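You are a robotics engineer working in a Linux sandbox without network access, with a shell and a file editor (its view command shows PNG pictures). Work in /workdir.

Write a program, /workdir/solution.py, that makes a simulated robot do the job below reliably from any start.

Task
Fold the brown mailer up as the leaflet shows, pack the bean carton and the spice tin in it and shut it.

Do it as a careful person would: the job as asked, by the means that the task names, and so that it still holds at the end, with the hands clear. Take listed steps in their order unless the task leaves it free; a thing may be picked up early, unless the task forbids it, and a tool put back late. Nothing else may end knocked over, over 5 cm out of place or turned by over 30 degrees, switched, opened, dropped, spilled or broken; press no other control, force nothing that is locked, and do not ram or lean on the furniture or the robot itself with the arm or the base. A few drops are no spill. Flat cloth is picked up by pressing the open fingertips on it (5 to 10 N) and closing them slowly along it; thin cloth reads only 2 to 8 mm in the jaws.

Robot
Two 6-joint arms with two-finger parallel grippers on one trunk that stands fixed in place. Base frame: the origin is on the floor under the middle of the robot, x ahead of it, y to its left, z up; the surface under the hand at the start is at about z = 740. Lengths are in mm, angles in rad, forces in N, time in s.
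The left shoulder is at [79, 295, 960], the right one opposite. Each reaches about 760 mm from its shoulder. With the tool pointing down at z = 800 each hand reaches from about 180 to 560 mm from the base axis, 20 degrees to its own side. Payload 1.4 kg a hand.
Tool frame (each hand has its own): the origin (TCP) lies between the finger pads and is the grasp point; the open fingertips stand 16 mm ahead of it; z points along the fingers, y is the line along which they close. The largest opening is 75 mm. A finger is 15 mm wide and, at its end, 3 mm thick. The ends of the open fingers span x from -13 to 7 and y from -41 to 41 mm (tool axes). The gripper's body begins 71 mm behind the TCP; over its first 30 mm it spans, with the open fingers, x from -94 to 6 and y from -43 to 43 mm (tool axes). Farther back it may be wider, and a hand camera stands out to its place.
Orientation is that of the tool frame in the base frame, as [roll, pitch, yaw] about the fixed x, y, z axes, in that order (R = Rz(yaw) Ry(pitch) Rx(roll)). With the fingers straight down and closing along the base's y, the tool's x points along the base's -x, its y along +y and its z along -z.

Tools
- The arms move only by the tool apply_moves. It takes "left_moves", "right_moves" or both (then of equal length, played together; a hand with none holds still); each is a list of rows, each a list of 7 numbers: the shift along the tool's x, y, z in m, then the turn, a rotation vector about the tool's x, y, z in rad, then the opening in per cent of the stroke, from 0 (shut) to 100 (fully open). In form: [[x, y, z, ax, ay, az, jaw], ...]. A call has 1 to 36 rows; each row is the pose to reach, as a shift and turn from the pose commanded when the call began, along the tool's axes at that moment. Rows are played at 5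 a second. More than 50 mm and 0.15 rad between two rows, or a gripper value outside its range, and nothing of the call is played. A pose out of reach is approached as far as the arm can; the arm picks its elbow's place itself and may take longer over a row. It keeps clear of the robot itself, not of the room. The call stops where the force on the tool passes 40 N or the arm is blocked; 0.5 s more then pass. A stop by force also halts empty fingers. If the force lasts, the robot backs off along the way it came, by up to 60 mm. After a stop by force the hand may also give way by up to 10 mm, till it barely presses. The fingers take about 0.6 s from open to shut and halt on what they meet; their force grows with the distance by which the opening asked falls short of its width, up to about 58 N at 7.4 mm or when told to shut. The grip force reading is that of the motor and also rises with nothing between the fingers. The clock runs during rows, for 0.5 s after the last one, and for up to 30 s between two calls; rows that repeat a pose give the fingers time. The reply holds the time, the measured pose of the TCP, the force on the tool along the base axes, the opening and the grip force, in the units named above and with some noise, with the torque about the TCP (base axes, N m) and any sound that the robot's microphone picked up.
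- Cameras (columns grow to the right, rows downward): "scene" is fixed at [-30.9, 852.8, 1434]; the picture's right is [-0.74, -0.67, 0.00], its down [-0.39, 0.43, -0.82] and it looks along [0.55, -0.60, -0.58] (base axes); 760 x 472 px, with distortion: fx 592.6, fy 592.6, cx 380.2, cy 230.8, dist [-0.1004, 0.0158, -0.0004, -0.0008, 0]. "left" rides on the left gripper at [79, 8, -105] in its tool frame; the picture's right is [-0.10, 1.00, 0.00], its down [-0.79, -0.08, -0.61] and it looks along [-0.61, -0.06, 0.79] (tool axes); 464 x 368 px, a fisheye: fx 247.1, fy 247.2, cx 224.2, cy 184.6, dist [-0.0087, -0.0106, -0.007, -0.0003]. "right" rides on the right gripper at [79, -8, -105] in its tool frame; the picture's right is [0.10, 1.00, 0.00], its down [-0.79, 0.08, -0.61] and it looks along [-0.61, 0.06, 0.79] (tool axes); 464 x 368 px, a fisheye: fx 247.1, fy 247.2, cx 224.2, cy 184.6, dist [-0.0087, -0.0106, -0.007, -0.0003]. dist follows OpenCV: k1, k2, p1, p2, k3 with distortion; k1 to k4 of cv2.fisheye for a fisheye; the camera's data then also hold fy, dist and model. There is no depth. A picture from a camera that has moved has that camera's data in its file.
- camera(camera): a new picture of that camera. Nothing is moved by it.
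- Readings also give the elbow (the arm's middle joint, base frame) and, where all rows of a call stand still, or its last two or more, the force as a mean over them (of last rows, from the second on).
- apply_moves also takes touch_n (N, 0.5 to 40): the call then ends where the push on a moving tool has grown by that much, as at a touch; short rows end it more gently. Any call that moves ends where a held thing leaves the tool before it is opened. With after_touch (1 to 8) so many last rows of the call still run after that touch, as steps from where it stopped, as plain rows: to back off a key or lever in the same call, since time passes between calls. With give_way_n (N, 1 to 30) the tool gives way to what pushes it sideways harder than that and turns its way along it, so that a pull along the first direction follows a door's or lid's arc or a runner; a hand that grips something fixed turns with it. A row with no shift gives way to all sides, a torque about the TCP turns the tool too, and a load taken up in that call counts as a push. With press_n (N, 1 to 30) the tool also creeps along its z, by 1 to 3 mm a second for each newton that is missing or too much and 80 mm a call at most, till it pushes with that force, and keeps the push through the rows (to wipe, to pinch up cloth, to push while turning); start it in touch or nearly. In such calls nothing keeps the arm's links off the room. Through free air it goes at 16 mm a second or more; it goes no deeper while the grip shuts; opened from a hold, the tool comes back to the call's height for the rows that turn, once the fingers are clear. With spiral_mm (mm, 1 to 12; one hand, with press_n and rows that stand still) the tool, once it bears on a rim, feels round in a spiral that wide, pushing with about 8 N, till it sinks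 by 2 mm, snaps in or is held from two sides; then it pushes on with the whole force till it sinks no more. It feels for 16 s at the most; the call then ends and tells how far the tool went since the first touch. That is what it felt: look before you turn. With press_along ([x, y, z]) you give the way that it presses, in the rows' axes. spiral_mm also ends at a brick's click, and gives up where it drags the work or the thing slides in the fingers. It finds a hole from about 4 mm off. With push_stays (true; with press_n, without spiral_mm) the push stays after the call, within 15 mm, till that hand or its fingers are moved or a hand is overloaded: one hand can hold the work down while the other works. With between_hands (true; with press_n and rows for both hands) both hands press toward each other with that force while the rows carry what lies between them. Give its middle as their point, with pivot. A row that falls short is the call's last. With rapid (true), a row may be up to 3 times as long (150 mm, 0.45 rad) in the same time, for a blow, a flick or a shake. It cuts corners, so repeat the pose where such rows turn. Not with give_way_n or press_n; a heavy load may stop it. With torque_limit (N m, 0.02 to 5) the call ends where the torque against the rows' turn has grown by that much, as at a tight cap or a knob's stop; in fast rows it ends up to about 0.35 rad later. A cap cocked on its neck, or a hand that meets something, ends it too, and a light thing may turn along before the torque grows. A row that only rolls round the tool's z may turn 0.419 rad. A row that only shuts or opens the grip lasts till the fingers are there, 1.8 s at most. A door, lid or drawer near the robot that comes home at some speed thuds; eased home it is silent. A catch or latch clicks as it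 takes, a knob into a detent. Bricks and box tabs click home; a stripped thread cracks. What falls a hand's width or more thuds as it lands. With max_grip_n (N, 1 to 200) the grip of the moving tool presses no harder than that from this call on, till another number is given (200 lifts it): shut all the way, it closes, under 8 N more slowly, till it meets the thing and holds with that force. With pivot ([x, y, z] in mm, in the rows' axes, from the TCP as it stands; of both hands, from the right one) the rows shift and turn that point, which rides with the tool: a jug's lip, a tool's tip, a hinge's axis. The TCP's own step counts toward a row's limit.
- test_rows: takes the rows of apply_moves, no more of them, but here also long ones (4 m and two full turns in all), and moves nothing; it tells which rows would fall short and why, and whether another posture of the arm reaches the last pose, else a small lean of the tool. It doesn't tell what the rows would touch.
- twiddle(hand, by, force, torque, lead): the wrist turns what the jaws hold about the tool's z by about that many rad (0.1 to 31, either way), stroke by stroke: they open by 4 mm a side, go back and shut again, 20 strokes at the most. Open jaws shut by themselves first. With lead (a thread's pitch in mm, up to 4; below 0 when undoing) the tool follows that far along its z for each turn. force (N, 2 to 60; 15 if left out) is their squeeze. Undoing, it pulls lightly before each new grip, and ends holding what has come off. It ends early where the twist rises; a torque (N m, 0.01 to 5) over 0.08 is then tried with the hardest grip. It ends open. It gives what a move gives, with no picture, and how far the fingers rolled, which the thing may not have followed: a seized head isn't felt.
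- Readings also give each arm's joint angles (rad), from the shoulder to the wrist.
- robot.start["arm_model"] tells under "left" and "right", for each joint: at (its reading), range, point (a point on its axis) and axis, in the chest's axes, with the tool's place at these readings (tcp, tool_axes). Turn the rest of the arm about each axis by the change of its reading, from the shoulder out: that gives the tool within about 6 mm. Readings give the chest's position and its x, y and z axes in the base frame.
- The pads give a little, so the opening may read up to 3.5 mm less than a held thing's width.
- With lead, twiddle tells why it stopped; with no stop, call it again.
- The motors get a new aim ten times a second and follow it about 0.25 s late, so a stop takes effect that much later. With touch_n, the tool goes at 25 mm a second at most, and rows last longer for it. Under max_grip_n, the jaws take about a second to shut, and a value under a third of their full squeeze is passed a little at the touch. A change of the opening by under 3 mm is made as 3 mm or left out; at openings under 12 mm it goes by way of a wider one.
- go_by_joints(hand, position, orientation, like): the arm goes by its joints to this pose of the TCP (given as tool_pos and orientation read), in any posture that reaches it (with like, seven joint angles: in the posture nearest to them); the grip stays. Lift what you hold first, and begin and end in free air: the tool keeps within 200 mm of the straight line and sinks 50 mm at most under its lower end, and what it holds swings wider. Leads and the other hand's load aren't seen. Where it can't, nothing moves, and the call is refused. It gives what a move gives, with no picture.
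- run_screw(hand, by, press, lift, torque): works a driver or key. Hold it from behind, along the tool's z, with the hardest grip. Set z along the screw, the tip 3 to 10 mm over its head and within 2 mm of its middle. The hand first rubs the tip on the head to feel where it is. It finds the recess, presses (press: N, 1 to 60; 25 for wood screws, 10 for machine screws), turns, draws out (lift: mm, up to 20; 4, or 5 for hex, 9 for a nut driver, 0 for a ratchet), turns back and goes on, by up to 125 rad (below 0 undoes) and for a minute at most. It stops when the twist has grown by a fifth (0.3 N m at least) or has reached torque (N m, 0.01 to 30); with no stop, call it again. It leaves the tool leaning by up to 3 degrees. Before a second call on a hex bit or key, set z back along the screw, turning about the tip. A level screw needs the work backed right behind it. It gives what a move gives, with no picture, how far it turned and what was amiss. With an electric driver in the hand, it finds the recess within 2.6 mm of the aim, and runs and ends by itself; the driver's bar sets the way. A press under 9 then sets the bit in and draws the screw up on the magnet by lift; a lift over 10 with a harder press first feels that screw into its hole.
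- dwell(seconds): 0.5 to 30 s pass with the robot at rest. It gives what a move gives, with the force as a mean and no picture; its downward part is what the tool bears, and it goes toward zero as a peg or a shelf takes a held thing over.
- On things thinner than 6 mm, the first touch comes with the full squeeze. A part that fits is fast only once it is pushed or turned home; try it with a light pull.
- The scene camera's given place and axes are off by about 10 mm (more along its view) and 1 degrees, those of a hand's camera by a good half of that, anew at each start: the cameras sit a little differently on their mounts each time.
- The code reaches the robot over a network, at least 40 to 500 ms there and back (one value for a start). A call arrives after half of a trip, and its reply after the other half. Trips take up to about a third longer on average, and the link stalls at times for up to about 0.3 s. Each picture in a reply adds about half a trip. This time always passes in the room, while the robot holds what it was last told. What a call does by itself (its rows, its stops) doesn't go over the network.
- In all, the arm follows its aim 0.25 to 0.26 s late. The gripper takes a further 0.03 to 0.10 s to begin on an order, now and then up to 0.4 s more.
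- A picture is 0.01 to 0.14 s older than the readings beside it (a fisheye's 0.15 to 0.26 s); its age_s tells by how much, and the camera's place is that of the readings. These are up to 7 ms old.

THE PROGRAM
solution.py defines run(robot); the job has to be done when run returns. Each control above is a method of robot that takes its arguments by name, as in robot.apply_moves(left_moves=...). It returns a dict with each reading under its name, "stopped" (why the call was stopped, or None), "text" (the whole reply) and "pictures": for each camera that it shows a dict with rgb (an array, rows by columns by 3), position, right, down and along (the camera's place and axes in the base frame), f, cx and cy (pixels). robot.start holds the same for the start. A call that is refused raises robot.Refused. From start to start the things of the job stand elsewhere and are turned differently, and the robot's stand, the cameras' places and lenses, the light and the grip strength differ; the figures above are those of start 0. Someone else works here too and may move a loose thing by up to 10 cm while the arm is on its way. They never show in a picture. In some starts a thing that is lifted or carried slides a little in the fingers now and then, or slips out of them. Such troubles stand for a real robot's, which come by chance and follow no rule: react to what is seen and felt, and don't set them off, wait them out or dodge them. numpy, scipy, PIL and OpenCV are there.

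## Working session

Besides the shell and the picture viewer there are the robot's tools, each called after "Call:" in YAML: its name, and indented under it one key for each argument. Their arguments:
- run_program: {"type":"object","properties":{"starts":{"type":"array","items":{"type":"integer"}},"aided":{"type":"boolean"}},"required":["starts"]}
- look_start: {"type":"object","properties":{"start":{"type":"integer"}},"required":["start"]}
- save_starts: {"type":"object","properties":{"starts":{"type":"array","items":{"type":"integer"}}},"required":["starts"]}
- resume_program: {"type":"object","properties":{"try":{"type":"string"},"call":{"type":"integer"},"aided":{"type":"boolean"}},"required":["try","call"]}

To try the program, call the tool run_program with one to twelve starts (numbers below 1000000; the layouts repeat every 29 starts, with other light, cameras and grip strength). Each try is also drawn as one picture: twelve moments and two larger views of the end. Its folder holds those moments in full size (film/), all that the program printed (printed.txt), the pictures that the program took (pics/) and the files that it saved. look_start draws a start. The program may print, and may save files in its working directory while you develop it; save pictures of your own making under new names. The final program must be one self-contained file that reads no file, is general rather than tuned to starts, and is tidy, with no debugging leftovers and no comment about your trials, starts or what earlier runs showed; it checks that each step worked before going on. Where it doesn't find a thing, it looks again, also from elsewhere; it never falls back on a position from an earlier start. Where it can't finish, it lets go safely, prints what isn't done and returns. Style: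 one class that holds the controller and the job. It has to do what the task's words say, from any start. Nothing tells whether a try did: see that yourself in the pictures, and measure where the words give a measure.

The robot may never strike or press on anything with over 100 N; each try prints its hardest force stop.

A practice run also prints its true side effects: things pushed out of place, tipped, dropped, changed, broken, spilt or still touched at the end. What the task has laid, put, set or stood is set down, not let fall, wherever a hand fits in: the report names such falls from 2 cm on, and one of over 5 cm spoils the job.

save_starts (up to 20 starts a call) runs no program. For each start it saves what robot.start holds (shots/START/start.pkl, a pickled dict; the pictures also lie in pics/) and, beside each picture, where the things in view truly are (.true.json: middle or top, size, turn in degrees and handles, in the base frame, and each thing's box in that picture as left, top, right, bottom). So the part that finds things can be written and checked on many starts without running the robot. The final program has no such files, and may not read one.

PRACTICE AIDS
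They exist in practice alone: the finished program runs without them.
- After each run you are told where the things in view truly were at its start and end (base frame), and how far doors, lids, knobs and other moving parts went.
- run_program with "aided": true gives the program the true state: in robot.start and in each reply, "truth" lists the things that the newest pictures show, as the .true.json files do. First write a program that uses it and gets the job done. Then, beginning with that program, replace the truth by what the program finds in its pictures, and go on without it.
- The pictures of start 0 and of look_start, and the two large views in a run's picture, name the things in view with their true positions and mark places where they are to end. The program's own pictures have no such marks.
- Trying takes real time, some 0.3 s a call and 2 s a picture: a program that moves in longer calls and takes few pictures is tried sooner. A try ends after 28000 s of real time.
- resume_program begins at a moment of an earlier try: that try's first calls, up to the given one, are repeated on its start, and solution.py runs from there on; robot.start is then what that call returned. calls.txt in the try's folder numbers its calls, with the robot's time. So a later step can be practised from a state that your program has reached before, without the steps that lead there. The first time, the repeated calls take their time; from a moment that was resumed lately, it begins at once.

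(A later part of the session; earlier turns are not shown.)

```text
truly, parts that move: brown mailer right outer wall turns from 90 (shut) to 0 (open) degrees: 0 at the start, 0 to 90.4 on the way, 89.6 at the end; brown mailer left front ear turns from 90 (shut) to 0 (open) degrees: -0 at the start, -51.7 to 145.6 on the way, 89.5 at the end; brown mailer right wall top turns from 90 (shut) to 0 (open) degrees: 0 at the start, -0.2 to 98.5 on the way, 89.7 at the end; brown mailer right inner wall turns from 90 (shut) to 0 (open) degrees: 0 at the start, -1.4 to 99.6 on the way, 89.7 at the end; brown mailer right front ear turns from 90 (shut) to 0 (open) degrees: -0 at the start, -51.7 to 147.8 on the way, 89.5 at the end; brown mailer right back ear turns from 90 (shut) to 0 (open) degrees: 0 at the start, -16.9 to 167.6 on the way, 89.5 at the end; brown mailer left outer wall turns from 90 (shut) to 0 (open) degrees: 0 at the start, 0 to 91.2 on the way, 89.6 at the end; brown mailer left wall top turns from 90 (shut) to 0 (open) degrees: 0 at the start, 0 to 89.4 on the way, 87.4 at the end

start 181: the program ran to its end; ended at 2075 s after 1018 calls; force stops 0; side effects: none; picture: runs/167_start181/film.png
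truly, at the start (base frame, mm): brown mailer middle [434.0, -118.0, 741.0], turned 38.0 degrees; bean carton middle [415.0, 255.0, 751.0], turned -23.0 degrees; brown mailer inside top [432.0, -114.0, 743.0], turned 38.0 degrees; spice tin middle [481.0, -424.0, 749.0], turned 86.0 degrees; brown mailer lid middle [318.0, 32.0, 741.0], turned to -0.0 degrees (shut 90.0, open 0.0); brown mailer tuck flap middle [262.0, 103.0, 741.0], turned to -0.0 degrees (shut 90.0, open 0.0); brown mailer left lid wing middle [225.0, -40.0, 741.0], turned to 0.0 degrees (shut 90.0, open 0.0); brown mailer back wall middle [375.0, -42.0, 741.0], turned to -0.0 degrees (shut 90.0, open 0.0); brown mailer right lid wing middle [410.0, 104.0, 741.0], turned to 0.0 degrees (shut 90.0, open 0.0); brown mailer left back ear middle [276.0, -122.0, 741.0], turned to 0.0 degrees (shut 90.0, open 0.0); brown mailer left outer wall middle [326.0, -202.0, 741.0], turned to 0.0 degrees (shut 90.0, open 0.0); brown mailer left wall top middle [296.0, -225.0, 741.0], turned to 0.0 degrees (shut 90.0, open 0.0); brown mailer left inner wall middle [267.0, -248.0, 741.0], turned to 0.0 degrees (shut 90.0, open 0.0); brown mailer right back ear middle [477.0, 35.0, 741.0], turned to 0.0 degrees (shut 90.0, open 0.0); brown mailer left front ear middle [392.0, -270.0, 741.0], turned to -0.0 degrees (shut 90.0, open 0.0); brown mailer front wall middle [493.0, -193.0, 741.0], turned to 0.0 degrees (shut 90.0, open 0.0)
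truly, at the end (base frame, mm): brown mailer left wall top middle [430.0, 99.0, 810.0], turned to 88.5 degrees (shut 90.0, open 0.0); brown mailer right wall top middle [449.0, -101.0, 810.0], turned to 89.9 degrees (shut 90.0, open 0.0); brown mailer left outer wall middle [429.0, 102.0, 776.0], turned to 89.6 degrees (shut 90.0, open 0.0); brown mailer right outer wall middle [449.0, -104.0, 776.0], turned to 89.6 degrees (shut 90.0, open 0.0); brown mailer left inner wall middle [430.0, 95.0, 776.0], turned to 90.9 degrees (shut 90.0, open 0.0); brown mailer left lid wing middle [431.0, 91.0, 782.0], turned to 89.1 degrees (shut 90.0, open 0.0); brown mailer right lid wing middle [449.0, -93.0, 782.0], turned to 89.1 degrees (shut 90.0, open 0.0); brown mailer right inner wall middle [448.0, -97.0, 776.0], turned to 89.5 degrees (shut 90.0, open 0.0); brown mailer front wall middle [378.0, -7.0, 775.0], turned to 89.2 degrees (shut 90.0, open 0.0); brown mailer lid middle [440.0, -1.0, 807.0], turned to 91.1 degrees (shut 90.0, open 0.0)
truly, parts that move: brown mailer lid turns from 90 (shut) to 0 (open) degrees: -0 at the start, -27.7 to 91.1 on the way, 91.1 at the end; brown mailer tuck flap turns from 90 (shut) to 0 (open) degrees: -0 at the start, -1.4 to 126.6 on the way, 88.5 at the end; brown mailer left lid wing turns from 90 (shut) to 0 (open) degrees: 0 at the start, 0 to 172 on the way, 89.1 at the end; brown mailer back wall turns from 90 (shut) to 0 (open) degrees: -0 at the start, -0 to 149.6 on the way, 91.1 at the end; brown mailer right lid wing turns from 90 (shut) to 0 (open) degrees: 0 at the start, 0 to 162.9 on the way, 89.1 at the end; brown mailer left back ear turns from 90 (shut) to 0 (open) degrees: 0 at the start, -30.3 to 166 on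 the way, 89.6 at the end; brown mailer left outer wall turns from 90 (shut) to 0 (open) degrees: 0 at the start, 0 to 90.4 on the way, 89.6 at the end; brown mailer left wall top turns from 90 (shut) to 0 (open) degrees: 0 at the start, 0 to 95.3 on the way, 88.5 at the end
Trouble: the bean carton has slipped from the fingers

start 182: the program ran to its end; ended at 996 s after 544 calls; force stops 0; side effects: none; picture: runs/167_start182/film.png
truly, at the start (base frame, mm): brown mailer middle [312.0, -36.0, 741.0], turned -122.0 degrees; bean carton middle [300.0, 313.0, 751.0], turned 116.0 degrees; brown mailer inside top [315.0, -38.0, 743.0], turned -122.0 degrees; spice tin middle [247.0, -379.0, 749.0], turned -42.0 degrees; brown mailer right back ear middle [323.0, -194.0, 741.0], turned to 0.0 degrees (shut 90.0, open 0.0); brown mailer right lid wing middle [410.0, -237.0, 741.0], turned to 0.0 degrees (shut 90.0, open 0.0); brown mailer back wall middle [393.0, -87.0, 741.0], turned to -0.0 degrees (shut 90.0, open 0.0); brown mailer front wall middle [231.0, 14.0, 741.0], turned to 0.0 degrees (shut 90.0, open 0.0); brown mailer right outer wall middle [238.0, -153.0, 741.0], turned to 0.0 degrees (shut 90.0, open 0.0); brown mailer lid middle [472.0, -137.0, 741.0], turned to -0.0 degrees (shut 90.0, open 0.0); brown mailer left front ear middle [300.0, 122.0, 741.0], turned to -0.0 degrees (shut 90.0, open 0.0); brown mailer right wall top middle [218.0, -184.0, 741.0], turned to 0.0 degrees (shut 90.0, open 0.0); brown mailer left outer wall middle [385.0, 80.0, 741.0], turned to 0.0 degrees (shut 90.0, open 0.0); brown mailer right inner wall middle [199.0, -215.0, 741.0], turned to 0.0 degrees (shut 90.0, open 0.0); brown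 mailer left wall top middle [405.0, 112.0, 741.0], turned to 0.0 degrees (shut 90.0, open 0.0); brown mailer tuck flap middle [548.0, -186.0, 741.0], turned to -0.0 degrees (shut 90.0, open 0.0)
truly, at the end (base frame, mm): brown mailer middle [441.0, -11.0, 741.0], turned -92.0 degrees; bean carton middle [239.0, 272.0, 751.0], turned 87.0 degrees; brown mailer inside top [445.0, -11.0, 743.0], turned -92.0 degrees; spice tin middle [245.0, -514.0, 749.0], turned 48.0 degrees; brown mailer right inner wall middle [434.0, -222.0, 742.0], turned to -0.0 degrees (shut 90.0, open 0.0); brown mailer left inner wall middle [448.0, 201.0, 742.0], turned to 0.2 degrees (shut 90.0, open 0.0); brown mailer right wall top middle [435.0, -186.0, 742.0], turned to 0.0 degrees (shut 90.0, open 0.0); brown mailer right front ear middle [388.0, -115.0, 782.0], turned to 76.6 degrees (shut 90.0, open 0.0); brown mailer left front ear middle [395.0, 97.0, 782.0], turned to 76.4 degrees (shut 90.0, open 0.0); brown mailer left wall top middle [446.0, 164.0, 742.0], turned to 0.2 degrees (shut 90.0, open 0.0); brown mailer right outer wall middle [436.0, -148.0, 742.0], turned to 0.0 degrees (shut 90.0, open 0.0); brown mailer left outer wall middle [445.0, 127.0, 742.0], turned to 0.0 degrees (shut 90.0, open 0.0); brown mailer right back ear middle [489.0, -114.0, 783.0], turned to 85.7 degrees (shut 90.0, open 0.0); brown mailer right lid wing middle [555.0, -132.0, 857.0], turned to 0.1 degrees (shut 90.0, open 0.0); brown mailer left back ear middle [499.0, 101.0, 781.0], turned to 59.3 degrees (shut 90.0, open 0.0); brown mailer left lid wing middle [563.0, 103.0, 857.0], turned to 0.1 degrees (shut 90.0, open 0.0)
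truly, parts that move: brown mailer right back ear turns from 90 (shut) to 0 (open) degrees: 0 at the start, -20.7 to 167.2 on the way, 85.7 at the end; brown mailer right lid wing turns from 90 (shut) to 0 (open) degrees: 0 at the start, 0 to 0.1 on the way, 0.1 at the end; brown mailer back wall turns from 90 (shut) to 0 (open) degrees: -0 at the start, -0.1 to 145.9 on the way, 64.1 at the end; brown mailer front wall turns from 90 (shut) to 0 (open) degrees: 0 at the start, 0 to 153.5 on the way, 67.4 at the end; brown mailer right outer wall turns from 90 (shut) to 0 (open) degrees: 0 at the start, 0 to 1.5 on the way, 0 at the end; brown mailer lid turns from 90 (shut) to 0 (open) degrees: -0 at the start, -26.9 to 49.3 on the way, -0.6 at the end; brown mailer left front ear turns from 90 (shut) to 0 (open) degrees: -0 at the start, -51 to 149.6 on the way, 76.4 at the end; brown mailer right wall top turns from 90 (shut) to 0 (open) degrees: 0 at the start, 0 to 0 on the way, 0 at the end
Trouble: a pose is out of reach
Trouble: a pose is out of reach
Trouble: a pose is out of reach
Not done: raise the back wall, fold the left ears in, lift the left wall, roll the left wall in, lift the right wall, roll the right wall in, set the box straight, pack the spice tin, pack the bean carton, stand the lid up, fold the flaps of the lid, shut the lid.

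start 183: the program ran to its end; ended at 1756 s after 928 calls; force stops 0; side effects: none; picture: runs/167_start183/film.png
truly, at the start (base frame, mm): brown mailer middle [408.0, -14.0, 741.0], turned -131.0 degrees; bean carton middle [278.0, 271.0, 751.0], turned -124.0 degrees; brown mailer inside top [411.0, -17.0, 743.0], turned -131.0 degrees; spice tin middle [318.0, -381.0, 749.0], turned -120.0 degrees; brown mailer front wall middle [337.0, 49.0, 741.0], turned to 0.0 degrees (shut 90.0, open 0.0); brown mailer right outer wall middle [318.0, -118.0, 741.0], turned to 0.0 degrees (shut 90.0, open 0.0); brown mailer right wall top middle [293.0, -146.0, 741.0], turned to 0.0 degrees (shut 90.0, open 0.0); brown mailer right inner wall middle [269.0, -173.0, 741.0], turned to 0.0 degrees (shut 90.0, open 0.0); brown mailer left front ear middle [422.0, 144.0, 741.0], turned to -0.0 degrees (shut 90.0, open 0.0); brown mailer right back ear middle [395.0, -172.0, 741.0], turned to 0.0 degrees (shut 90.0, open 0.0); brown mailer right front ear middle [253.0, -48.0, 741.0], turned to -0.0 degrees (shut 90.0, open 0.0); brown mailer left outer wall middle [499.0, 89.0, 741.0], turned to 0.0 degrees (shut 90.0, open 0.0); brown mailer left wall top middle [524.0, 117.0, 741.0], turned to 0.0 degrees (shut 90.0, open 0.0); brown mailer back wall middle [480.0, -77.0, 741.0], turned to -0.0 degrees (shut 90.0, open 0.0); brown mailer right lid wing middle [474.0, -228.0, 741.0], turned to 0.0 degrees (shut 90.0, open 0.0); brown mailer left inner wall middle [548.0, 145.0, 741.0], turned to 0.0 degrees (shut 90.0, open 0.0)
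truly, at the end (base frame, mm): brown mailer right wall top middle [449.0, -107.0, 810.0], turned to 90.0 degrees (shut 90.0, open 0.0); brown mailer left wall top middle [430.0, 93.0, 810.0], turned to 88.2 degrees (shut 90.0, open 0.0); brown mailer right outer wall middle [449.0, -110.0, 776.0], turned to 89.6 degrees (shut 90.0, open 0.0); brown mailer right lid wing middle [449.0, -99.0, 782.0], turned to 89.1 degrees (shut 90.0, open 0.0); brown mailer right inner wall middle [448.0, -103.0, 776.0], turned to 89.4 degrees (shut 90.0, open 0.0); brown mailer left outer wall middle [429.0, 96.0, 776.0], turned to 89.6 degrees (shut 90.0, open 0.0); brown mailer left inner wall middle [430.0, 89.0, 776.0], turned to 91.2 degrees (shut 90.0, open 0.0); brown mailer left lid wing middle [431.0, 85.0, 782.0], turned to 89.1 degrees (shut 90.0, open 0.0); brown mailer front wall middle [377.0, -13.0, 775.0], turned to 89.2 degrees (shut 90.0, open 0.0); brown mailer tuck flap middle [380.0, -13.0, 774.0], turned to 88.5 degrees (shut 90.0, open 0.0); brown mailer lid middle [439.0, -7.0, 807.0], turned to 91.1 degrees (shut 90.0, open 0.0)
truly, parts that move: brown mailer front wall turns from 90 (shut) to 0 (open) degrees: 0 at the start, 0 to 156.1 on the way, 89.2 at the end; brown mailer right outer wall turns from 90 (shut) to 0 (open) degrees: 0 at the start, 0 to 90.4 on the way, 89.6 at the end; brown mailer right wall top turns from 90 (shut) to 0 (open) degrees: 0 at the start, -0.2 to 99.7 on the way, 90 at the end; brown mailer right inner wall turns from 90 (shut) to 0 (open) degrees: 0 at the start, -1.6 to 99.4 on the way, 89.4 at the end; brown mailer left front ear turns from 90 (shut) to 0 (open) degrees: -0 at the start, -60.9 to 150.6 on the way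, 89.5 at the end; brown mailer right back ear turns from 90 (shut) to 0 (open) degrees: 0 at the start, -28 to 164 on the way, 89.5 at the end; brown mailer right front ear turns from 90 (shut) to 0 (open) degrees: -0 at the start, -60.9 to 145.7 on the way, 89.5 at the end; brown mailer left outer wall turns from 90 (shut) to 0 (open) degrees: 0 at the start, 0 to 90.5 on the way, 89.6 at the end

start 184: the program ran to its end; ended at 1879 s after 1019 calls; force stops 0; side effects: none; picture: runs/167_start184/film.png
truly, at the start (base frame, mm): brown mailer middle [448.0, -29.0, 741.0], turned -91.0 degrees; bean carton middle [463.0, 359.0, 751.0], turned 25.0 degrees; brown mailer inside top [452.0, -29.0, 743.0], turned -91.0 degrees; spice tin middle [606.0, -336.0, 749.0], turned -38.0 degrees; brown mailer left front ear middle [356.0, 99.0, 741.0], turned to -0.0 degrees (shut 90.0, open 0.0); brown mailer front wall middle [353.0, -28.0, 741.0], turned to 0.0 degrees (shut 90.0, open 0.0); brown mailer left outer wall middle [450.0, 108.0, 741.0], turned to 0.0 degrees (shut 90.0, open 0.0); brown mailer left wall top middle [451.0, 146.0, 741.0], turned to 0.0 degrees (shut 90.0, open 0.0); brown mailer left inner wall middle [451.0, 182.0, 741.0], turned to 0.0 degrees (shut 90.0, open 0.0); brown mailer left back ear middle [544.0, 97.0, 741.0], turned to 0.0 degrees (shut 90.0, open 0.0); brown mailer right front ear middle [353.0, -156.0, 741.0], turned to -0.0 degrees (shut 90.0, open 0.0); brown mailer back wall middle [544.0, -30.0, 741.0], turned to -0.0 degrees (shut 90.0, open 0.0); brown mailer right outer wall middle [447.0, -167.0, 741.0], turned to 0.0 degrees (shut 90.0, open 0.0); brown mailer right inner wall middle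 [446.0, -241.0, 741.0], turned to 0.0 degrees (shut 90.0, open 0.0); brown mailer left lid wing middle [640.0, 86.0, 741.0], turned to 0.0 degrees (shut 90.0, open 0.0); brown mailer right wall top middle [446.0, -204.0, 741.0], turned to 0.0 degrees (shut 90.0, open 0.0)
truly, at the end (base frame, mm): brown mailer right wall top middle [429.0, -109.0, 810.0], turned to 89.1 degrees (shut 90.0, open 0.0); brown mailer left wall top middle [415.0, 91.0, 810.0], turned to 88.5 degrees (shut 90.0, open 0.0); brown mailer right outer wall middle [429.0, -112.0, 776.0], turned to 89.6 degrees (shut 90.0, open 0.0); brown mailer right lid wing middle [429.0, -101.0, 782.0], turned to 89.1 degrees (shut 90.0, open 0.0); brown mailer right inner wall middle [429.0, -105.0, 776.0], turned to 90.3 degrees (shut 90.0, open 0.0); brown mailer left outer wall middle [414.0, 94.0, 776.0], turned to 89.6 degrees (shut 90.0, open 0.0); brown mailer left inner wall middle [415.0, 87.0, 776.0], turned to 90.8 degrees (shut 90.0, open 0.0); brown mailer left lid wing middle [416.0, 83.0, 782.0], turned to 89.1 degrees (shut 90.0, open 0.0); brown mailer front wall middle [360.0, -13.0, 775.0], turned to 89.2 degrees (shut 90.0, open 0.0); brown mailer tuck flap middle [363.0, -13.0, 774.0], turned to 88.5 degrees (shut 90.0, open 0.0); brown mailer lid middle [422.0, -9.0, 807.0], turned to 91.1 degrees (shut 90.0, open 0.0); brown mailer back wall middle [483.0, -4.0, 776.0], turned to 91.1 degrees (shut 90.0, open 0.0)
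truly, parts that move: brown mailer left front ear turns from 90 (shut) to 0 (open) degrees: -0 at the start, -64.2 to 148.4 on the way, 89.5 at the end; brown mailer front wall turns from 90 (shut) to 0 (open) degrees: 0 at the start, 0 to 157.1 on the way, 89.2 at the end; brown mailer left outer wall turns from 90 (shut) to 0 (open) degrees: 0 at the start, 0 to 90.4 on the way, 89.6 at the end; brown mailer left wall top turns from 90 (shut) to 0 (open) degrees: 0 at the start, -0.3 to 90.2 on the way, 88.5 at the end; brown mailer left inner wall turns from 90 (shut) to 0 (open) degrees: 0 at the start, -1.1 to 110.3 on the way, 90.8 at the end; brown mailer left back ear turns from 90 (shut) to 0 (open) degrees: 0 at the start, -30 to 170.1 on the way, 89.6 at the end; brown mailer right front ear turns from 90 (shut) to 0 (open) degrees: -0 at the start, -64.2 to 147.1 on the way, 89.5 at the end; brown mailer back wall turns from 90 (shut) to 0 (open) degrees: -0 at the start, -0 to 149.5 on the way, 91.1 at the end

start 185: the program ran to its end; ended at 1849 s after 939 calls; force stops 0; side effects: none; picture: runs/167_start185/film.png
truly, at the start (base frame, mm): brown mailer middle [444.0, -24.0, 741.0], turned -114.0 degrees; bean carton middle [392.0, 382.0, 751.0], turned -158.0 degrees; brown mailer inside top [448.0, -26.0, 743.0], turned -114.0 degrees; spice tin middle [427.0, -406.0, 749.0], turned 76.0 degrees; brown mailer right front ear middle [306.0, -101.0, 741.0], turned to -0.0 degrees (shut 90.0, open 0.0); brown mailer right outer wall middle [387.0, -150.0, 741.0], turned to 0.0 degrees (shut 90.0, open 0.0); brown mailer right wall top middle [372.0, -184.0, 741.0], turned to 0.0 degrees (shut 90.0, open 0.0);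 brown mailer right inner wall middle [357.0, -217.0, 741.0], turned to 0.0 degrees (shut 90.0, open 0.0); brown mailer front wall middle [358.0, 15.0, 741.0], turned to 0.0 degrees (shut 90.0, open 0.0); brown mailer right back ear middle [477.0, -179.0, 741.0], turned to 0.0 degrees (shut 90.0, open 0.0); brown mailer back wall middle [531.0, -64.0, 741.0], turned to -0.0 degrees (shut 90.0, open 0.0); brown mailer left front ear middle [411.0, 131.0, 741.0], turned to -0.0 degrees (shut 90.0, open 0.0); brown mailer right lid wing middle [569.0, -210.0, 741.0], turned to 0.0 degrees (shut 90.0, open 0.0); brown mailer left outer wall middle [501.0, 101.0, 741.0], turned to 0.0 degrees (shut 90.0, open 0.0); brown mailer lid middle [617.0, -103.0, 741.0], turned to -0.0 degrees (shut 90.0, open 0.0); brown mailer left back ear middle [583.0, 53.0, 741.0], turned to 0.0 degrees (shut 90.0, open 0.0)
truly, at the end (base frame, mm): brown mailer left wall top middle [417.0, 96.0, 810.0], turned to 88.9 degrees (shut 90.0, open 0.0); brown mailer right wall top middle [439.0, -103.0, 809.0], turned to 90.5 degrees (shut 90.0, open 0.0); brown mailer left outer wall middle [417.0, 99.0, 776.0], turned to 89.6 degrees (shut 90.0, open 0.0); brown mailer right outer wall middle [440.0, -107.0, 776.0], turned to 89.6 degrees (shut 90.0, open 0.0); brown mailer left inner wall middle [417.0, 92.0, 776.0], turned to 90.5 degrees (shut 90.0, open 0.0); brown mailer right lid wing middle [439.0, -95.0, 782.0], turned to 89.1 degrees (shut 90.0, open 0.0); brown mailer left lid wing middle [419.0, 88.0, 782.0], turned to 89.1 degrees (shut 90.0, open 0.0); brown mailer right inner wall middle [439.0, -100.0, 776.0], turned to 88.9 degrees (shut 90.0, open 0.0); brown mailer front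 wall middle [367.0, -11.0, 775.0], turned to 89.2 degrees (shut 90.0, open 0.0); brown mailer tuck flap middle [370.0, -10.0, 774.0], turned to 88.5 degrees (shut 90.0, open 0.0); brown mailer lid middle [428.0, -4.0, 807.0], turned to 91.1 degrees (shut 90.0, open 0.0)
truly, parts that move: brown mailer right front ear turns from 90 (shut) to 0 (open) degrees: -0 at the start, -59.9 to 146.4 on the way, 89.5 at the end; brown mailer right outer wall turns from 90 (shut) to 0 (open) degrees: 0 at the start, 0 to 90.4 on the way, 89.6 at the end; brown mailer right wall top turns from 90 (shut) to 0 (open) degrees: 0 at the start, 0 to 99.8 on the way, 90.5 at the end; brown mailer right inner wall turns from 90 (shut) to 0 (open) degrees: 0 at the start, -1.4 to 99.5 on the way, 88.9 at the end; brown mailer front wall turns from 90 (shut) to 0 (open) degrees: 0 at the start, 0 to 155.7 on the way, 89.2 at the end; brown mailer right back ear turns from 90 (shut) to 0 (open) degrees: 0 at the start, -29.7 to 166.8 on the way, 89.6 at the end; brown mailer back wall turns from 90 (shut) to 0 (open) degrees: -0 at the start, -0.1 to 149.4 on the way, 91.1 at the end; brown mailer left front ear turns from 90 (shut) to 0 (open) degrees: -0 at the start, -59.9 to 150.7 on the way, 89.5 at the end

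start 186: the program ran to its end; ended at 1659 s after 940 calls; force stops 0; side effects: none; picture: runs/167_start186/film.png
truly, at the start (base frame, mm): brown mailer middle [376.0, -12.0, 741.0], turned -94.0 degrees; bean carton middle [499.0, 350.0, 751.0], turned -21.0 degrees; brown mailer inside top [380.0, -13.0, 743.0], turned -94.0 degrees; spice tin middle [559.0, -252.0, 749.0], turned -167.0 degrees; brown mailer right inner wall middle [361.0, -223.0, 741.0], turned to 0.0 degrees (shut 90.0, open 0.0); brown mailer left inner wall middle [391.0, 199.0, 741.0], turned to 0.0 degrees (shut 90.0, open 0.0); brown mailer right wall top middle [364.0, -187.0, 741.0], turned to 0.0 degrees (shut 90.0, open 0.0); brown mailer left wall top middle [388.0, 162.0, 741.0], turned to 0.0 degrees (shut 90.0, open 0.0); brown mailer right outer wall middle [367.0, -149.0, 741.0], turned to 0.0 degrees (shut 90.0, open 0.0); brown mailer right front ear middle [273.0, -133.0, 741.0], turned to -0.0 degrees (shut 90.0, open 0.0); brown mailer left front ear middle [291.0, 122.0, 741.0], turned to -0.0 degrees (shut 90.0, open 0.0); brown mailer left outer wall middle [386.0, 125.0, 741.0], turned to 0.0 degrees (shut 90.0, open 0.0)
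truly, at the end (base frame, mm): brown mailer right wall top middle [436.0, -107.0, 810.0], turned to 89.7 degrees (shut 90.0, open 0.0); brown mailer left wall top middle [417.0, 93.0, 810.0], turned to 87.3 degrees (shut 90.0, open 0.0); brown mailer right outer wall middle [437.0, -110.0, 776.0], turned to 89.6 degrees (shut 90.0, open 0.0); brown mailer left outer wall middle [417.0, 96.0, 776.0], turned to 89.6 degrees (shut 90.0, open 0.0); brown mailer right lid wing middle [436.0, -99.0, 782.0], turned to 89.1 degrees (shut 90.0, open 0.0); brown mailer right inner wall middle [436.0, -103.0, 776.0], turned to 89.7 degrees (shut 90.0, open 0.0); brown mailer left inner wall middle [418.0, 89.0, 776.0], turned to 92.1 degrees (shut 90.0, open 0.0); brown mailer left lid wing middle [419.0, 85.0, 782.0], turned to 89.2 degrees (shut 90.0, open 0.0); brown mailer front wall middle [365.0, -13.0, 775.0], turned to 89.2 degrees (shut 90.0, open 0.0); brown mailer lid middle [427.0, -7.0, 807.0], turned to 91.1 degrees (shut 90.0, open 0.0); brown mailer back wall middle [488.0, -1.0, 776.0], turned to 91.1 degrees (shut 90.0, open 0.0)
truly, parts that move: brown mailer right inner wall turns from 90 (shut) to 0 (open) degrees: 0 at the start, -1.6 to 103.5 on the way, 89.7 at the end; brown mailer left inner wall turns from 90 (shut) to 0 (open) degrees: 0 at the start, -0.9 to 113.4 on the way, 92.1 at the end; brown mailer right wall top turns from 90 (shut) to 0 (open) degrees: 0 at the start, 0 to 99.8 on the way, 89.7 at the end; brown mailer left wall top turns from 90 (shut) to 0 (open) degrees: 0 at the start, 0 to 89.1 on the way, 87.3 at the end; brown mailer right outer wall turns from 90 (shut) to 0 (open) degrees: 0 at the start, 0 to 90.4 on the way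, 89.6 at the end; brown mailer right front ear turns from 90 (shut) to 0 (open) degrees: -0 at the start, -60.3 to 144.6 on the way, 89.5 at the end; brown mailer left front ear turns from 90 (shut) to 0 (open) degrees: -0 at the start, -60.3 to 148.8 on the way, 89.5 at the end; brown mailer left outer wall turns from 90 (shut) to 0 (open) degrees: 0 at the start, 0 to 90.4 on the way, 89.6 at the end

start 187: the program ran to its end; ended at 1724 s after 980 calls; force stops 0; side effects: none; picture: runs/167_start187/film.png
truly, at the start (base frame, mm): brown mailer middle [454.0, -59.0, 741.0], turned 146.0 degrees; bean carton middle [461.0, 280.0, 751.0], turned 44.0 degrees; brown mailer inside top [451.0, -63.0, 743.0], turned 146.0 degrees; spice tin middle [470.0, -418.0, 749.0], turned -92.0 degrees; brown mailer right inner wall middle [278.0, 58.0, 741.0], turned to 0.0 degrees (shut 90.0, open 0.0); brown mailer right wall top middle [308.0, 38.0, 741.0], turned to 0.0 degrees (shut 90.0, open 0.0); brown mailer right outer wall middle [339.0, 17.0, 741.0], turned to -0.0 degrees (shut 90.0, open 0.0); brown mailer right front ear middle [400.0, 90.0, 741.0], turned to -0.0 degrees (shut 90.0, open 0.0); brown mailer right back ear middle [295.0, -67.0, 741.0], turned to 0.0 degrees (shut 90.0, open 0.0); brown mailer tuck flap middle [298.0, -292.0, 741.0], turned to -0.0 degrees (shut 90.0, open 0.0); brown mailer right lid wing middle [250.0, -152.0, 741.0], turned to 0.0 degrees (shut 90.0, open 0.0); brown mailer front wall middle [507.0, 20.0, 741.0], turned to 0.0 degrees (shut 90.0, open 0.0); brown mailer back wall middle [400.0, -139.0, 741.0], turned to -0.0 degrees (shut 90.0, open 0.0); brown mailer left lid wing middle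 [446.0, -283.0, 741.0], turned to 0.0 degrees (shut 90.0, open 0.0); brown mailer lid middle [348.0, -217.0, 741.0], turned to -0.0 degrees (shut 90.0, open 0.0)
truly, at the end (base frame, mm): brown mailer right wall top middle [435.0, -106.0, 810.0], turned to 89.6 degrees (shut 90.0, open 0.0); brown mailer left wall top middle [418.0, 93.0, 810.0], turned to 88.1 degrees (shut 90.0, open 0.0); brown mailer left outer wall middle [417.0, 97.0, 776.0], turned to 89.6 degrees (shut 90.0, open 0.0); brown mailer right outer wall middle [435.0, -110.0, 776.0], turned to 89.6 degrees (shut 90.0, open 0.0); brown mailer right lid wing middle [435.0, -99.0, 782.0], turned to 89.1 degrees (shut 90.0, open 0.0); brown mailer right inner wall middle [435.0, -103.0, 776.0], turned to 89.8 degrees (shut 90.0, open 0.0); brown mailer left inner wall middle [418.0, 89.0, 776.0], turned to 91.3 degrees (shut 90.0, open 0.0); brown mailer left lid wing middle [419.0, 86.0, 782.0], turned to 89.1 degrees (shut 90.0, open 0.0); brown mailer front wall middle [365.0, -12.0, 775.0], turned to 89.2 degrees (shut 90.0, open 0.0); brown mailer lid middle [426.0, -7.0, 807.0], turned to 91.1 degrees (shut 90.0, open 0.0); brown mailer back wall middle [487.0, -1.0, 776.0], turned to 91.1 degrees (shut 90.0, open 0.0)
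truly, parts that move: brown mailer right inner wall turns from 90 (shut) to 0 (open) degrees: 0 at the start, -1 to 107.1 on the way, 89.8 at the end; brown mailer right wall top turns from 90 (shut) to 0 (open) degrees: 0 at the start, 0 to 99.8 on the way, 89.6 at the end; brown mailer right outer wall turns from 90 (shut) to 0 (open) degrees: -0 at the start, -0 to 90.4 on the way, 89.6 at the end; brown mailer right front ear turns from 90 (shut) to 0 (open) degrees: -0 at the start, -62.5 to 154.2 on the way, 89.5 at the end; brown mailer right back ear turns from 90 (shut) to 0 (open) degrees: 0 at the start, -37.2 to 164.1 on the way, 89.6 at the end; brown mailer tuck flap turns from 90 (shut) to 0 (open) degrees: -0 at the start, -1.4 to 126.1 on the way, 88.5 at the end; brown mailer right lid wing turns from 90 (shut) to 0 (open) degrees: 0 at the start, 0 to 161 on the way, 89.1 at the end; brown mailer front wall turns from 90 (shut) to 0 (open) degrees: 0 at the start, 0 to 156.6 on the way, 89.2 at the end

start 188: the program ran to its end; ended at 1706 s after 981 calls; force stops 0; side effects: none; picture: runs/167_start188/film.png
truly, at the start (base frame, mm): brown mailer middle [397.0, 64.0, 741.0], turned -98.0 degrees; bean carton middle [527.0, 349.0, 751.0], turned 158.0 degrees; brown mailer inside top [401.0, 63.0, 743.0], turned -98.0 degrees; spice tin middle [325.0, -392.0, 749.0], turned -168.0 degrees; brown mailer right inner wall middle [366.0, -146.0, 741.0], turned to 0.0 degrees (shut 90.0, open 0.0); brown mailer right wall top middle [371.0, -109.0, 741.0], turned to 0.0 degrees (shut 90.0, open 0.0); brown mailer right front ear middle [285.0, -49.0, 741.0], turned to -0.0 degrees (shut 90.0, open 0.0); brown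 mailer right outer wall middle [377.0, -72.0, 741.0], turned to 0.0 degrees (shut 90.0, open 0.0); brown mailer right back ear middle [471.0, -76.0, 741.0], turned to 0.0 degrees (shut 90.0, open 0.0); brown mailer front wall middle [303.0, 78.0, 741.0], turned to 0.0 degrees (shut 90.0, open 0.0); brown mailer left inner wall middle [428.0, 273.0, 741.0], turned to 0.0 degrees (shut 90.0, open 0.0); brown mailer back wall middle [491.0, 50.0, 741.0], turned to -0.0 degrees (shut 90.0, open 0.0); brown mailer right lid wing middle [568.0, -80.0, 741.0], turned to 0.0 degrees (shut 90.0, open 0.0); brown mailer left wall top middle [422.0, 237.0, 741.0], turned to 0.0 degrees (shut 90.0, open 0.0); brown mailer left front ear middle [322.0, 204.0, 741.0], turned to -0.0 degrees (shut 90.0, open 0.0); brown mailer left outer wall middle [417.0, 200.0, 741.0], turned to 0.0 degrees (shut 90.0, open 0.0)
truly, at the end (base frame, mm): brown mailer right wall top middle [446.0, -113.0, 810.0], turned to 88.8 degrees (shut 90.0, open 0.0); brown mailer left wall top middle [429.0, 86.0, 810.0], turned to 87.6 degrees (shut 90.0, open 0.0); brown mailer right outer wall middle [446.0, -117.0, 776.0], turned to 89.6 degrees (shut 90.0, open 0.0); brown mailer right lid wing middle [446.0, -106.0, 782.0], turned to 89.1 degrees (shut 90.0, open 0.0); brown mailer right inner wall middle [446.0, -110.0, 776.0], turned to 90.6 degrees (shut 90.0, open 0.0); brown mailer left outer wall middle [429.0, 90.0, 776.0], turned to 89.6 degrees (shut 90.0, open 0.0); brown mailer left inner wall middle [430.0, 83.0, 776.0], turned to 91.8 degrees (shut 90.0, open 0.0); brown mailer left lid wing middle [431.0, 79.0, 782.0], turned to 89.2 degrees (shut 90.0, open 0.0); brown mailer front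 wall middle [376.0, -19.0, 775.0], turned to 89.2 degrees (shut 90.0, open 0.0); brown mailer lid middle [438.0, -13.0, 807.0], turned to 91.1 degrees (shut 90.0, open 0.0)
truly, parts that move: brown mailer right inner wall turns from 90 (shut) to 0 (open) degrees: 0 at the start, -1.5 to 109.4 on the way, 90.6 at the end; brown mailer right wall top turns from 90 (shut) to 0 (open) degrees: 0 at the start, 0 to 99.7 on the way, 88.8 at the end; brown mailer right front ear turns from 90 (shut) to 0 (open) degrees: -0 at the start, -61 to 147.5 on the way, 89.5 at the end; brown mailer right outer wall turns from 90 (shut) to 0 (open) degrees: 0 at the start, 0 to 90.4 on the way, 89.6 at the end; brown mailer right back ear turns from 90 (shut) to 0 (open) degrees: 0 at the start, -23.5 to 160.1 on the way, 89.6 at the end; brown mailer front wall turns from 90 (shut) to 0 (open) degrees: 0 at the start, 0 to 156.2 on the way, 89.2 at the end; brown mailer left inner wall turns from 90 (shut) to 0 (open) degrees: 0 at the start, -1 to 113 on the way, 91.8 at the end; brown mailer back wall turns from 90 (shut) to 0 (open) degrees: -0 at the start, -0 to 147.1 on the way, 91.1 at the end
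Trouble: the spice tin has slipped from the fingers

start 189: the program ran to its end; ended at 1873 s after 975 calls; force stops 0; side effects: none; picture: runs/167_start189/film.png
truly, at the start (base frame, mm): brown mailer middle [433.0, -171.0, 741.0], turned -79.0 degrees; bean carton middle [387.0, 136.0, 751.0], turned 78.0 degrees; brown mailer inside top [437.0, -170.0, 743.0], turned -79.0 degrees; spice tin middle [257.0, -449.0, 749.0], turned 115.0 degrees; brown mailer right front ear middle [365.0, -314.0, 741.0], turned to -0.0 degrees (shut 90.0, open 0.0); brown mailer left front ear middle [317.0, -64.0, 741.0], turned to -0.0 degrees (shut 90.0, open 0.0); brown mailer right outer wall middle [460.0, -306.0, 741.0], turned to 0.0 degrees (shut 90.0, open 0.0); brown mailer right wall top middle [467.0, -343.0, 741.0], turned to 0.0 degrees (shut 90.0, open 0.0); brown mailer right inner wall middle [474.0, -379.0, 741.0], turned to 0.0 degrees (shut 90.0, open 0.0); brown mailer left wall top middle [400.0, 1.0, 741.0], turned to 0.0 degrees (shut 90.0, open 0.0); brown mailer left outer wall middle [407.0, -36.0, 741.0], turned to 0.0 degrees (shut 90.0, open 0.0); brown mailer front wall middle [340.0, -189.0, 741.0], turned to 0.0 degrees (shut 90.0, open 0.0); brown mailer left inner wall middle [393.0, 37.0, 741.0], turned to 0.0 degrees (shut 90.0, open 0.0); brown mailer right back ear middle [550.0, -278.0, 741.0], turned to 0.0 degrees (shut 90.0, open 0.0); brown mailer back wall middle [527.0, -153.0, 741.0], turned to -0.0 degrees (shut 90.0, open 0.0); brown mailer left back ear middle [502.0, -28.0, 741.0], turned to 0.0 degrees (shut 90.0, open 0.0)
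truly, at the end (base frame, mm): brown mailer right wall top middle [439.0, -102.0, 810.0], turned to 90.1 degrees (shut 90.0, open 0.0); brown mailer left wall top middle [422.0, 98.0, 810.0], turned to 89.5 degrees (shut 90.0, open 0.0); brown mailer right outer wall middle [439.0, -105.0, 776.0], turned to 89.6 degrees (shut 90.0, open 0.0); brown mailer left outer wall middle [422.0, 101.0, 776.0], turned to 89.6 degrees (shut 90.0, open 0.0); brown mailer right lid wing middle [439.0, -94.0, 782.0], turned to 89.1 degrees (shut 90.0, open 0.0); brown mailer right inner wall middle [439.0, -98.0, 776.0], turned to 89.3 degrees (shut 90.0, open 0.0); brown mailer left inner wall middle [423.0, 94.0, 776.0], turned to 89.9 degrees (shut 90.0, open 0.0); brown mailer left lid wing middle [424.0, 90.0, 782.0], turned to 89.1 degrees (shut 90.0, open 0.0); brown mailer front wall middle [369.0, -7.0, 775.0], turned to 89.2 degrees (shut 90.0, open 0.0); brown mailer lid middle [431.0, -2.0, 807.0], turned to 91.1 degrees (shut 90.0, open 0.0)
truly, parts that move: brown mailer right front ear turns from 90 (shut) to 0 (open) degrees: -0 at the start, -62.6 to 156.2 on the way, 89.5 at the end; brown mailer left front ear turns from 90 (shut) to 0 (open) degrees: -0 at the start, -62.6 to 148 on the way, 89.5 at the end; brown mailer right outer wall turns from 90 (shut) to 0 (open) degrees: 0 at the start, 0 to 90.4 on the way, 89.6 at the end; brown mailer right wall top turns from 90 (shut) to 0 (open) degrees: 0 at the start, 0 to 99.8 on the way, 90.1 at the end; brown mailer right inner wall turns from 90 (shut) to 0 (open) degrees: 0 at the start, -1.3 to 110.3 on the way, 89.3 at the end; brown mailer left wall top turns from 90 (shut) to 0 (open) degrees: 0 at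 the start, 0 to 92.3 on the way, 89.5 at the end; brown mailer left outer wall turns from 90 (shut) to 0 (open) degrees: 0 at the start, 0 to 90.4 on the way, 89.6 at the end; brown mailer front wall turns from 90 (shut) to 0 (open) degrees: 0 at the start, 0 to 156.5 on the way, 89.2 at the end
```

```bash
cd /workdir; sed 's/s.do()/s.do(until=9)/' tmp/fresh.py > solution.py; cat src/50_job.py; cat tr.sh
```

```text
    # ---- Moving the blank

    def slide(self, goal, push=13):
        """Drag the blank toward the goal under two fingertips, which go farther as they slip on it."""
        beyond = nudged(goal, *.17 * (goal - self.box)[:2, 3], .17 * wrap(yaw_of(goal) - yaw_of(self.box)))
        end, ways = self.plan_slide(self.route(self.box, beyond, MAILER.points))
        for hand in HANDS:
            first = ways[hand][0]
            self.jump(hand, shifted(first, 50 * UP))
            self.land(hand, first)
            self.play({hand: [first._replace(force=-push * UP)]})
            ways[hand] = [b._replace(force=push * (.45 * (b.tip - a.tip) / max(norm(b.tip - a.tip), 2) - UP))
                          for a, b in zip(ways[hand], ways[hand][1:])]
        for first in range(0, len(ways['left']), 4):
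            self.play({hand: ways[hand][first:first + 4] for hand in HANDS}, step=8, hold=1)
            for hand in HANDS:
                height = apply(self.tool_pose(hand), TIP)[2] - TABLE - 3 + .07 * push
                self.arms[hand].shift = self.arms[hand].shift - np.clip(height, -1.5, 1.5) * UP
        self.box = nudged(end, *.2 * (self.box - end)[:2, 3], .2 * wrap(yaw_of(self.box) - yaw_of(end)))
        for hand in HANDS:
            self.let_up(hand, 60)

    # ---- Folding

    def pry(self, axes, edge, inward, hinge, push, lift, upto, follow=0):
        """Raise a panel that lies flat by the friction of a fingertip pushed against its edge."""
        edge, inward, hinge = vec(*edge, 0), vec(*inward, 0), vec(*hinge, 0)
        before = edge - 10 * inward
        self.jump(self.worker, self.way(axes, before + 25 * UP, gap=0))
        self.land(self.worker, self.way(axes, before))
        height = 2
        for inset in (-10, -4, 3, 5):
            self.work(self.way(axes, edge + inset * inward + height * UP), step=5, hold=1)
            height += .7 * (1.3 - self.tip(self.worker)[2])
        self.work(*[self.way(axes, edge + 3 * inward - UP, share * push * inward - 3 * UP)
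                    for share in (0, 0, .33, .67, 1)], hold=1)
        ways = []
        for angle in range(0, upto + 1, 2):
            swing = hinged(hinge, np.cross(UP, inward), angle)
            point = apply(swing, edge + .5 * UP)
            force = swing[:3, :3] @ (push * inward + lift * min(1, angle / 18) * UP)
            turned = spin(follow * unspin(swing[:3, :3])) @ axes
            ways.append(self.way(turned, point + 3 * inward, force))
        self.work(*ways)
        self.work(self.way(turned, point - 8 * inward + 5 * UP),
                  self.way(turned, before + (point[2] + 5) * UP), step=20)

    def on_wall(self, end, angle, reach=58, depth=None, force=1):
        """A way with the fingertips at the outer face of the back (end 1) or the front wall."""
        c, s = cos_sin(angle)
        outward, inward = vec(0, end * c, s), vec(0, -end * s, c)
        depth = np.interp(angle, [70, 130], [4.5, 2]) if depth is None else depth
        tip = vec(28 * (end < 0), end * 61.7, 1.5) + reach * outward - depth * inward
        if end > 0:
            axes = across(np.interp(angle, [12, 25, 50, 70, 136, 155], [62, 66, 66, 58, 44, 28]),
                          np.interp(angle, [65, 110], [22, 12]))
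        else:
            axes = across(np.interp(angle, [60, 136], [-55, -46]), 15)
        load = np.interp(angle, [105, 132, 144], [300, 500, 900] if end > 0 else [300, 300, 650])
        drag = np.interp(angle, [128, OVER, 152], [0, .45, .15]) * (end > 0)
        return self.way(axes, np.maximum(tip, (-np.inf, -np.inf, 2)),
                        force * load / reach * (inward - drag * outward), 0)

    def wall_angle(self, end):
        """The angle of a wall, as told by the fingertips that press on it."""
        _, y, z = self.tip(self.worker) - vec(0, end * 61.7, 1.5)
        return np.degrees(np.arctan2(z, end * y) - np.arcsin(2 / np.hypot(y, z)))

    def raise_wall(self, end):
        """Get behind a wall that stands off the table, and push it well past upright."""
        rest = self.folds[WALLS[end]]
        start = min(70, rest)
        behind = self.on_wall(end, max(0, start - 12), 95, 12, 0)
        self.jump(self.worker, shifted(behind, 25 * UP * (end < 0)))
        self.work(behind, self.on_wall(end, start, 58, 14, 0), step=15)
        for angles in np.array_split(np.linspace(start, OVER, 16), 4):
            self.work(*[self.on_wall(end, a, force=np.interp(a, [rest, 125], [.2, 1])) for a in angles],
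                      hold=1)

    def crease_wall(self, end, target=153):
        """Press a raised wall down to the target, so that it will spring back to upright."""
        angle = OVER
        for _ in range(8):
            short = target - self.wall_angle(end)
            if short < 1.5 or norm(self.read_force(self.worker)) > 26:
                break
            angles = angle + np.linspace(0, min(5, short + 1), 4)[1:]
            self.work(*[self.on_wall(end, a) for a in angles], hold=1)
            angle = angles[-1]
        self.folds[WALLS[end]] = min(86, .647 * (self.wall_angle(end) - 18))
        self.work(self.on_wall(end, OVER), step=6)

    def release_wall(self, end):
        easing = [self.on_wall(end, a, force=np.interp(a, [90, 150], [0, .8])) for a in range(130, 80, -10)]
        self.work(*easing, self.on_wall(end, 70, 70, 25, 0))

    def bend_front(self, target):
        """Reach under the lid and tip the floor up, so that the pinned front wall takes a set."""
        def lifting(angle, force=0):
            swing = hinged(vec(0, -61.6, 1.5), (1, 0, 0), angle)
            return self.way(across(62, 22), apply(swing, (0, 116, -2)), force * swing[:3, 2])

        self.work(*[self.way(across(lean, 22), (0, y, z)) for lean, y, z in UNDER_LID], step=15)
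        for angles in np.array_split(np.arange(5, target + 1, 5), 4):
            self.work(*[lifting(a, 2) for a in angles], hold=1)
        self.work(*[lifting(a) for a in range(target, 4, -10)])

    def carry(self, goal):
        """Slide the half-folded mailer to the goal by its front wall."""
        c, s = cos_sin(self.folds['front'])
        grip = vec(25, -61.6 - 42 * c, 42 * s)
        axes = across(0, next((tilt for tilt in (15, 22, 29) if self.reaches(
            self.worker, self.way(across(0, tilt), grip + 70 * UP), .1)), 36))
        self.jump(self.worker, self.way(axes, grip + 70 * UP, gap=36))
        self.work(self.way(axes, grip), hold=1)
        self.work(self.way(axes, grip, gap=0), hold=3, max_grip_n=20)
        self.settle(self.worker)
        arm = self.arms[self.worker]
        held = inv(self.box) @ pose(arm.way.axes, arm.way.tip + arm.shift + 3 * UP)
        points = placed(MAILER, list(panel_frames(self.folds).values()))
        poses = [frame @ held for frame in self.route(self.box, goal, points)]
        ways = [Way(frame[:3, :3], frame[:3, 3], np.zeros(3), 0) for frame in poses]
        self.work(*ways, hold=2)
        self.box = goal
        self.work(ways[-1]._replace(tip=ways[-1].tip - 3 * UP, gap=36), hold=3, max_grip_n=200)
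        self.let_up(self.worker, 70)

    def fold_ear(self, end, target):
        """Sweep the front (end -1) or the back ear in and past square, low over the floor."""
        axes = aim(135, 47) @ rz(106) if end > 0 else aim(160, 52) @ rz(76)

        def behind(angle):
            c, s = cos_sin(angle)
            return self.way(axes, (100 + 44 * c + 5 * s, end * (64 - 44 * s + 6 * c), 16))

        self.jump(self.worker, self.way(axes, (195, end * 114, 45), gap=0))
        self.work(self.way(axes, (180, end * 114, 15)), self.way(axes, (128, end * 114, 15)))
        self.work(*[behind(a) for a in [*range(-50, target, 20), target]], step=12, hold=1)
        self.work(behind(110), self.way(axes, (130, end * 10, 25)), self.way(axes, (205, end * 10, 70)))

    def draw_upright(self, end):
        """Pull a long wall in by its ear, so that the ear does not stand out over the side wall."""
        def on_ear(angle, gap, push=0, back=0):
            swing = hinged(vec(0, end * 61.7, 1.5), (end, 0, 0), angle - 90)
            axes = swing[:3, :3] @ along(0, 46 if end > 0 else 22)
            tip = apply(swing, (100, 28 if end > 0 else -22, 33)) - back * axes[:, 2]
            return self.way(axes, tip, push * vec(0, -.6 * end, -.8), gap)

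        rest = np.clip(self.folds[WALLS[end]], 72, 88)
        self.jump(self.worker, on_ear(rest, 36, back=70))
        self.work(on_ear(rest, 36), hold=1)
        self.work(on_ear(rest, 0), hold=4, max_grip_n=25)
        self.work(on_ear(92, 0, 8), step=3, hold=2)
        self.work(on_ear(88, 0))
        self.let_go(36)
        self.work(on_ear(88, 36, back=70))

    def roll_side(self):
        """Raise a side wall, roll its inner wall over the ears and pinch the two together."""
        def finger(x, z, lean, force=(0, 0, 0), gap=0):
            return self.way(along(lean, 25), vec(x, -8, z) + ry(lean) @ (gap / 2, 0, 0), force, gap)

        def on_outer(angle):
            c, s = cos_sin(angle)
            reach, depth = np.interp(angle, [30, 70], [118, 110]), np.interp(angle, [20, 45], [12, 3])
            return finger(103.3 + reach * c + depth * s, max(3, 1.5 + reach * s - depth * c), 58,
                          2.2 * vec(-s, 0, c), np.interp(angle, [45, 90], [0, 58]))

        def on_inner(angle):
            c, s = cos_sin(angle)
            x, z = 103.3 - 42 * s + 3 * c, 69.5 + 42 * c + 3 * s
            return finger(x, z, min(58, np.degrees(np.arctan2(z - 55, 111 - x))),
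                          np.interp(angle, [70, 110], [5, 3]) * vec(-c * (c > 0), 0, -s),
                          min(58, np.hypot(z - 55, 111 - x)))

        side = self.mirror[0]
        if self.folds['ridge', side] + self.folds['inner', side] > 60:
            self.jump(self.worker, finger(180, 75, 56, gap=58))
            self.work(finger(111, 87, 56, gap=58), *map(on_inner, (40, 55, 70)), step=12)
        else:
            under = np.clip(self.height(('inner', side)) - 13, 4, 9)
            self.jump(self.worker, finger(262, 30, 45))
            self.work(finger(262, under + 2, 58), finger(222, under, 58), step=15)
            self.work(*map(on_outer, range(10, 91, 10)), step=15)
            self.work(*map(on_inner, range(10, 71, 15)), step=12)
        self.work(*map(on_inner, range(80, 111, 10)), step=12)
        for x, z, gap in ((64, 46, 46), (68, 40, 43), (72, 32, 40), (76, 24, 36)):
            self.work(finger(x, z, 0, -3 * UP, gap), step=8, hold=1)
            if self.read_force(self.worker)[2] > 11:
                break
        self.work(finger(x, z, 0, gap=gap)._replace(gap=0), hold=4, max_grip_n=25)
        self.work(self.way(along(0, 25), (100, -8, z)), hold=2)
        if self.read_gap(self.worker) > 33:
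            raise Snag('the inner wall has caught on the ears')

    def press_ridge(self, side, gap, limit):
        """From astride a rolled wall, press on its top with the palm, up to the limit or a click."""
        axes, y, z, clicks = along(0, 46), 28, 21, self.tabs[side]
        self.let_go(max(12, self.read_gap(self.worker)) + 5)
        self.work(self.way(axes, (100, y, 27)), step=8)
        closing = [*np.arange(self.read_gap(self.worker) - 3.5, 13, -3.5), gap]
        self.work(*[self.way(axes, (100, y, 24), gap=narrower) for narrower in closing],
                  hold=5, max_grip_n=200 if gap else 14)
        for _ in range(14):
            _, drag, push = self.box[:3, :3].T @ self.read_force(self.worker)
            if push > limit or self.tabs[side] > clicks:
                break
            if self.read_gap(self.worker) < gap - .8:
                self.let_go(15)
                self.work(self.way(axes, (100, y, z), gap=gap), hold=4)
            y, z = y + np.clip(.6 * drag, -5, 2) * (push > 6), z - np.interp(push, [6, 30], [3.5, 1.5])
            self.work(self.way(axes, (100, y, z)), step=3, hold=1)
        self.work(self.way(axes, (100, y, min(z + 8, 22))), self.way(axes, (100, 28, 22)), step=5)

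    def press_tabs(self, side):
        """Press the tabs into their slots; one that rests on its slot's rim needs a squeeze as well."""
        self.pinned = 13
        for gap, limit in ((10, 27), (0, 29), (10, 33), (0, 33)):
            if not self.tabs[side]:
                self.press_ridge(side, gap, limit)
        self.press_ridge(side, 10, 26)
        self.let_go(36)
        self.work(self.way(along(0, 25), (100, -8, 110)))
#!/bin/bash
# tr.sh RUN FROM TO : trace between call numbers
awk -v a=$2 -v b=$3 '{ if (match($0,/\[[0-9]+\]/)) n=substr($0,RSTART+1,RLENGTH-2)+0; if (n>=a && n<=b) print }' /workdir/runs/$1*/trace.txt | grep -v -e 'inspect:' -e 'stand_by:' | cut -c1-${4:-160}
```

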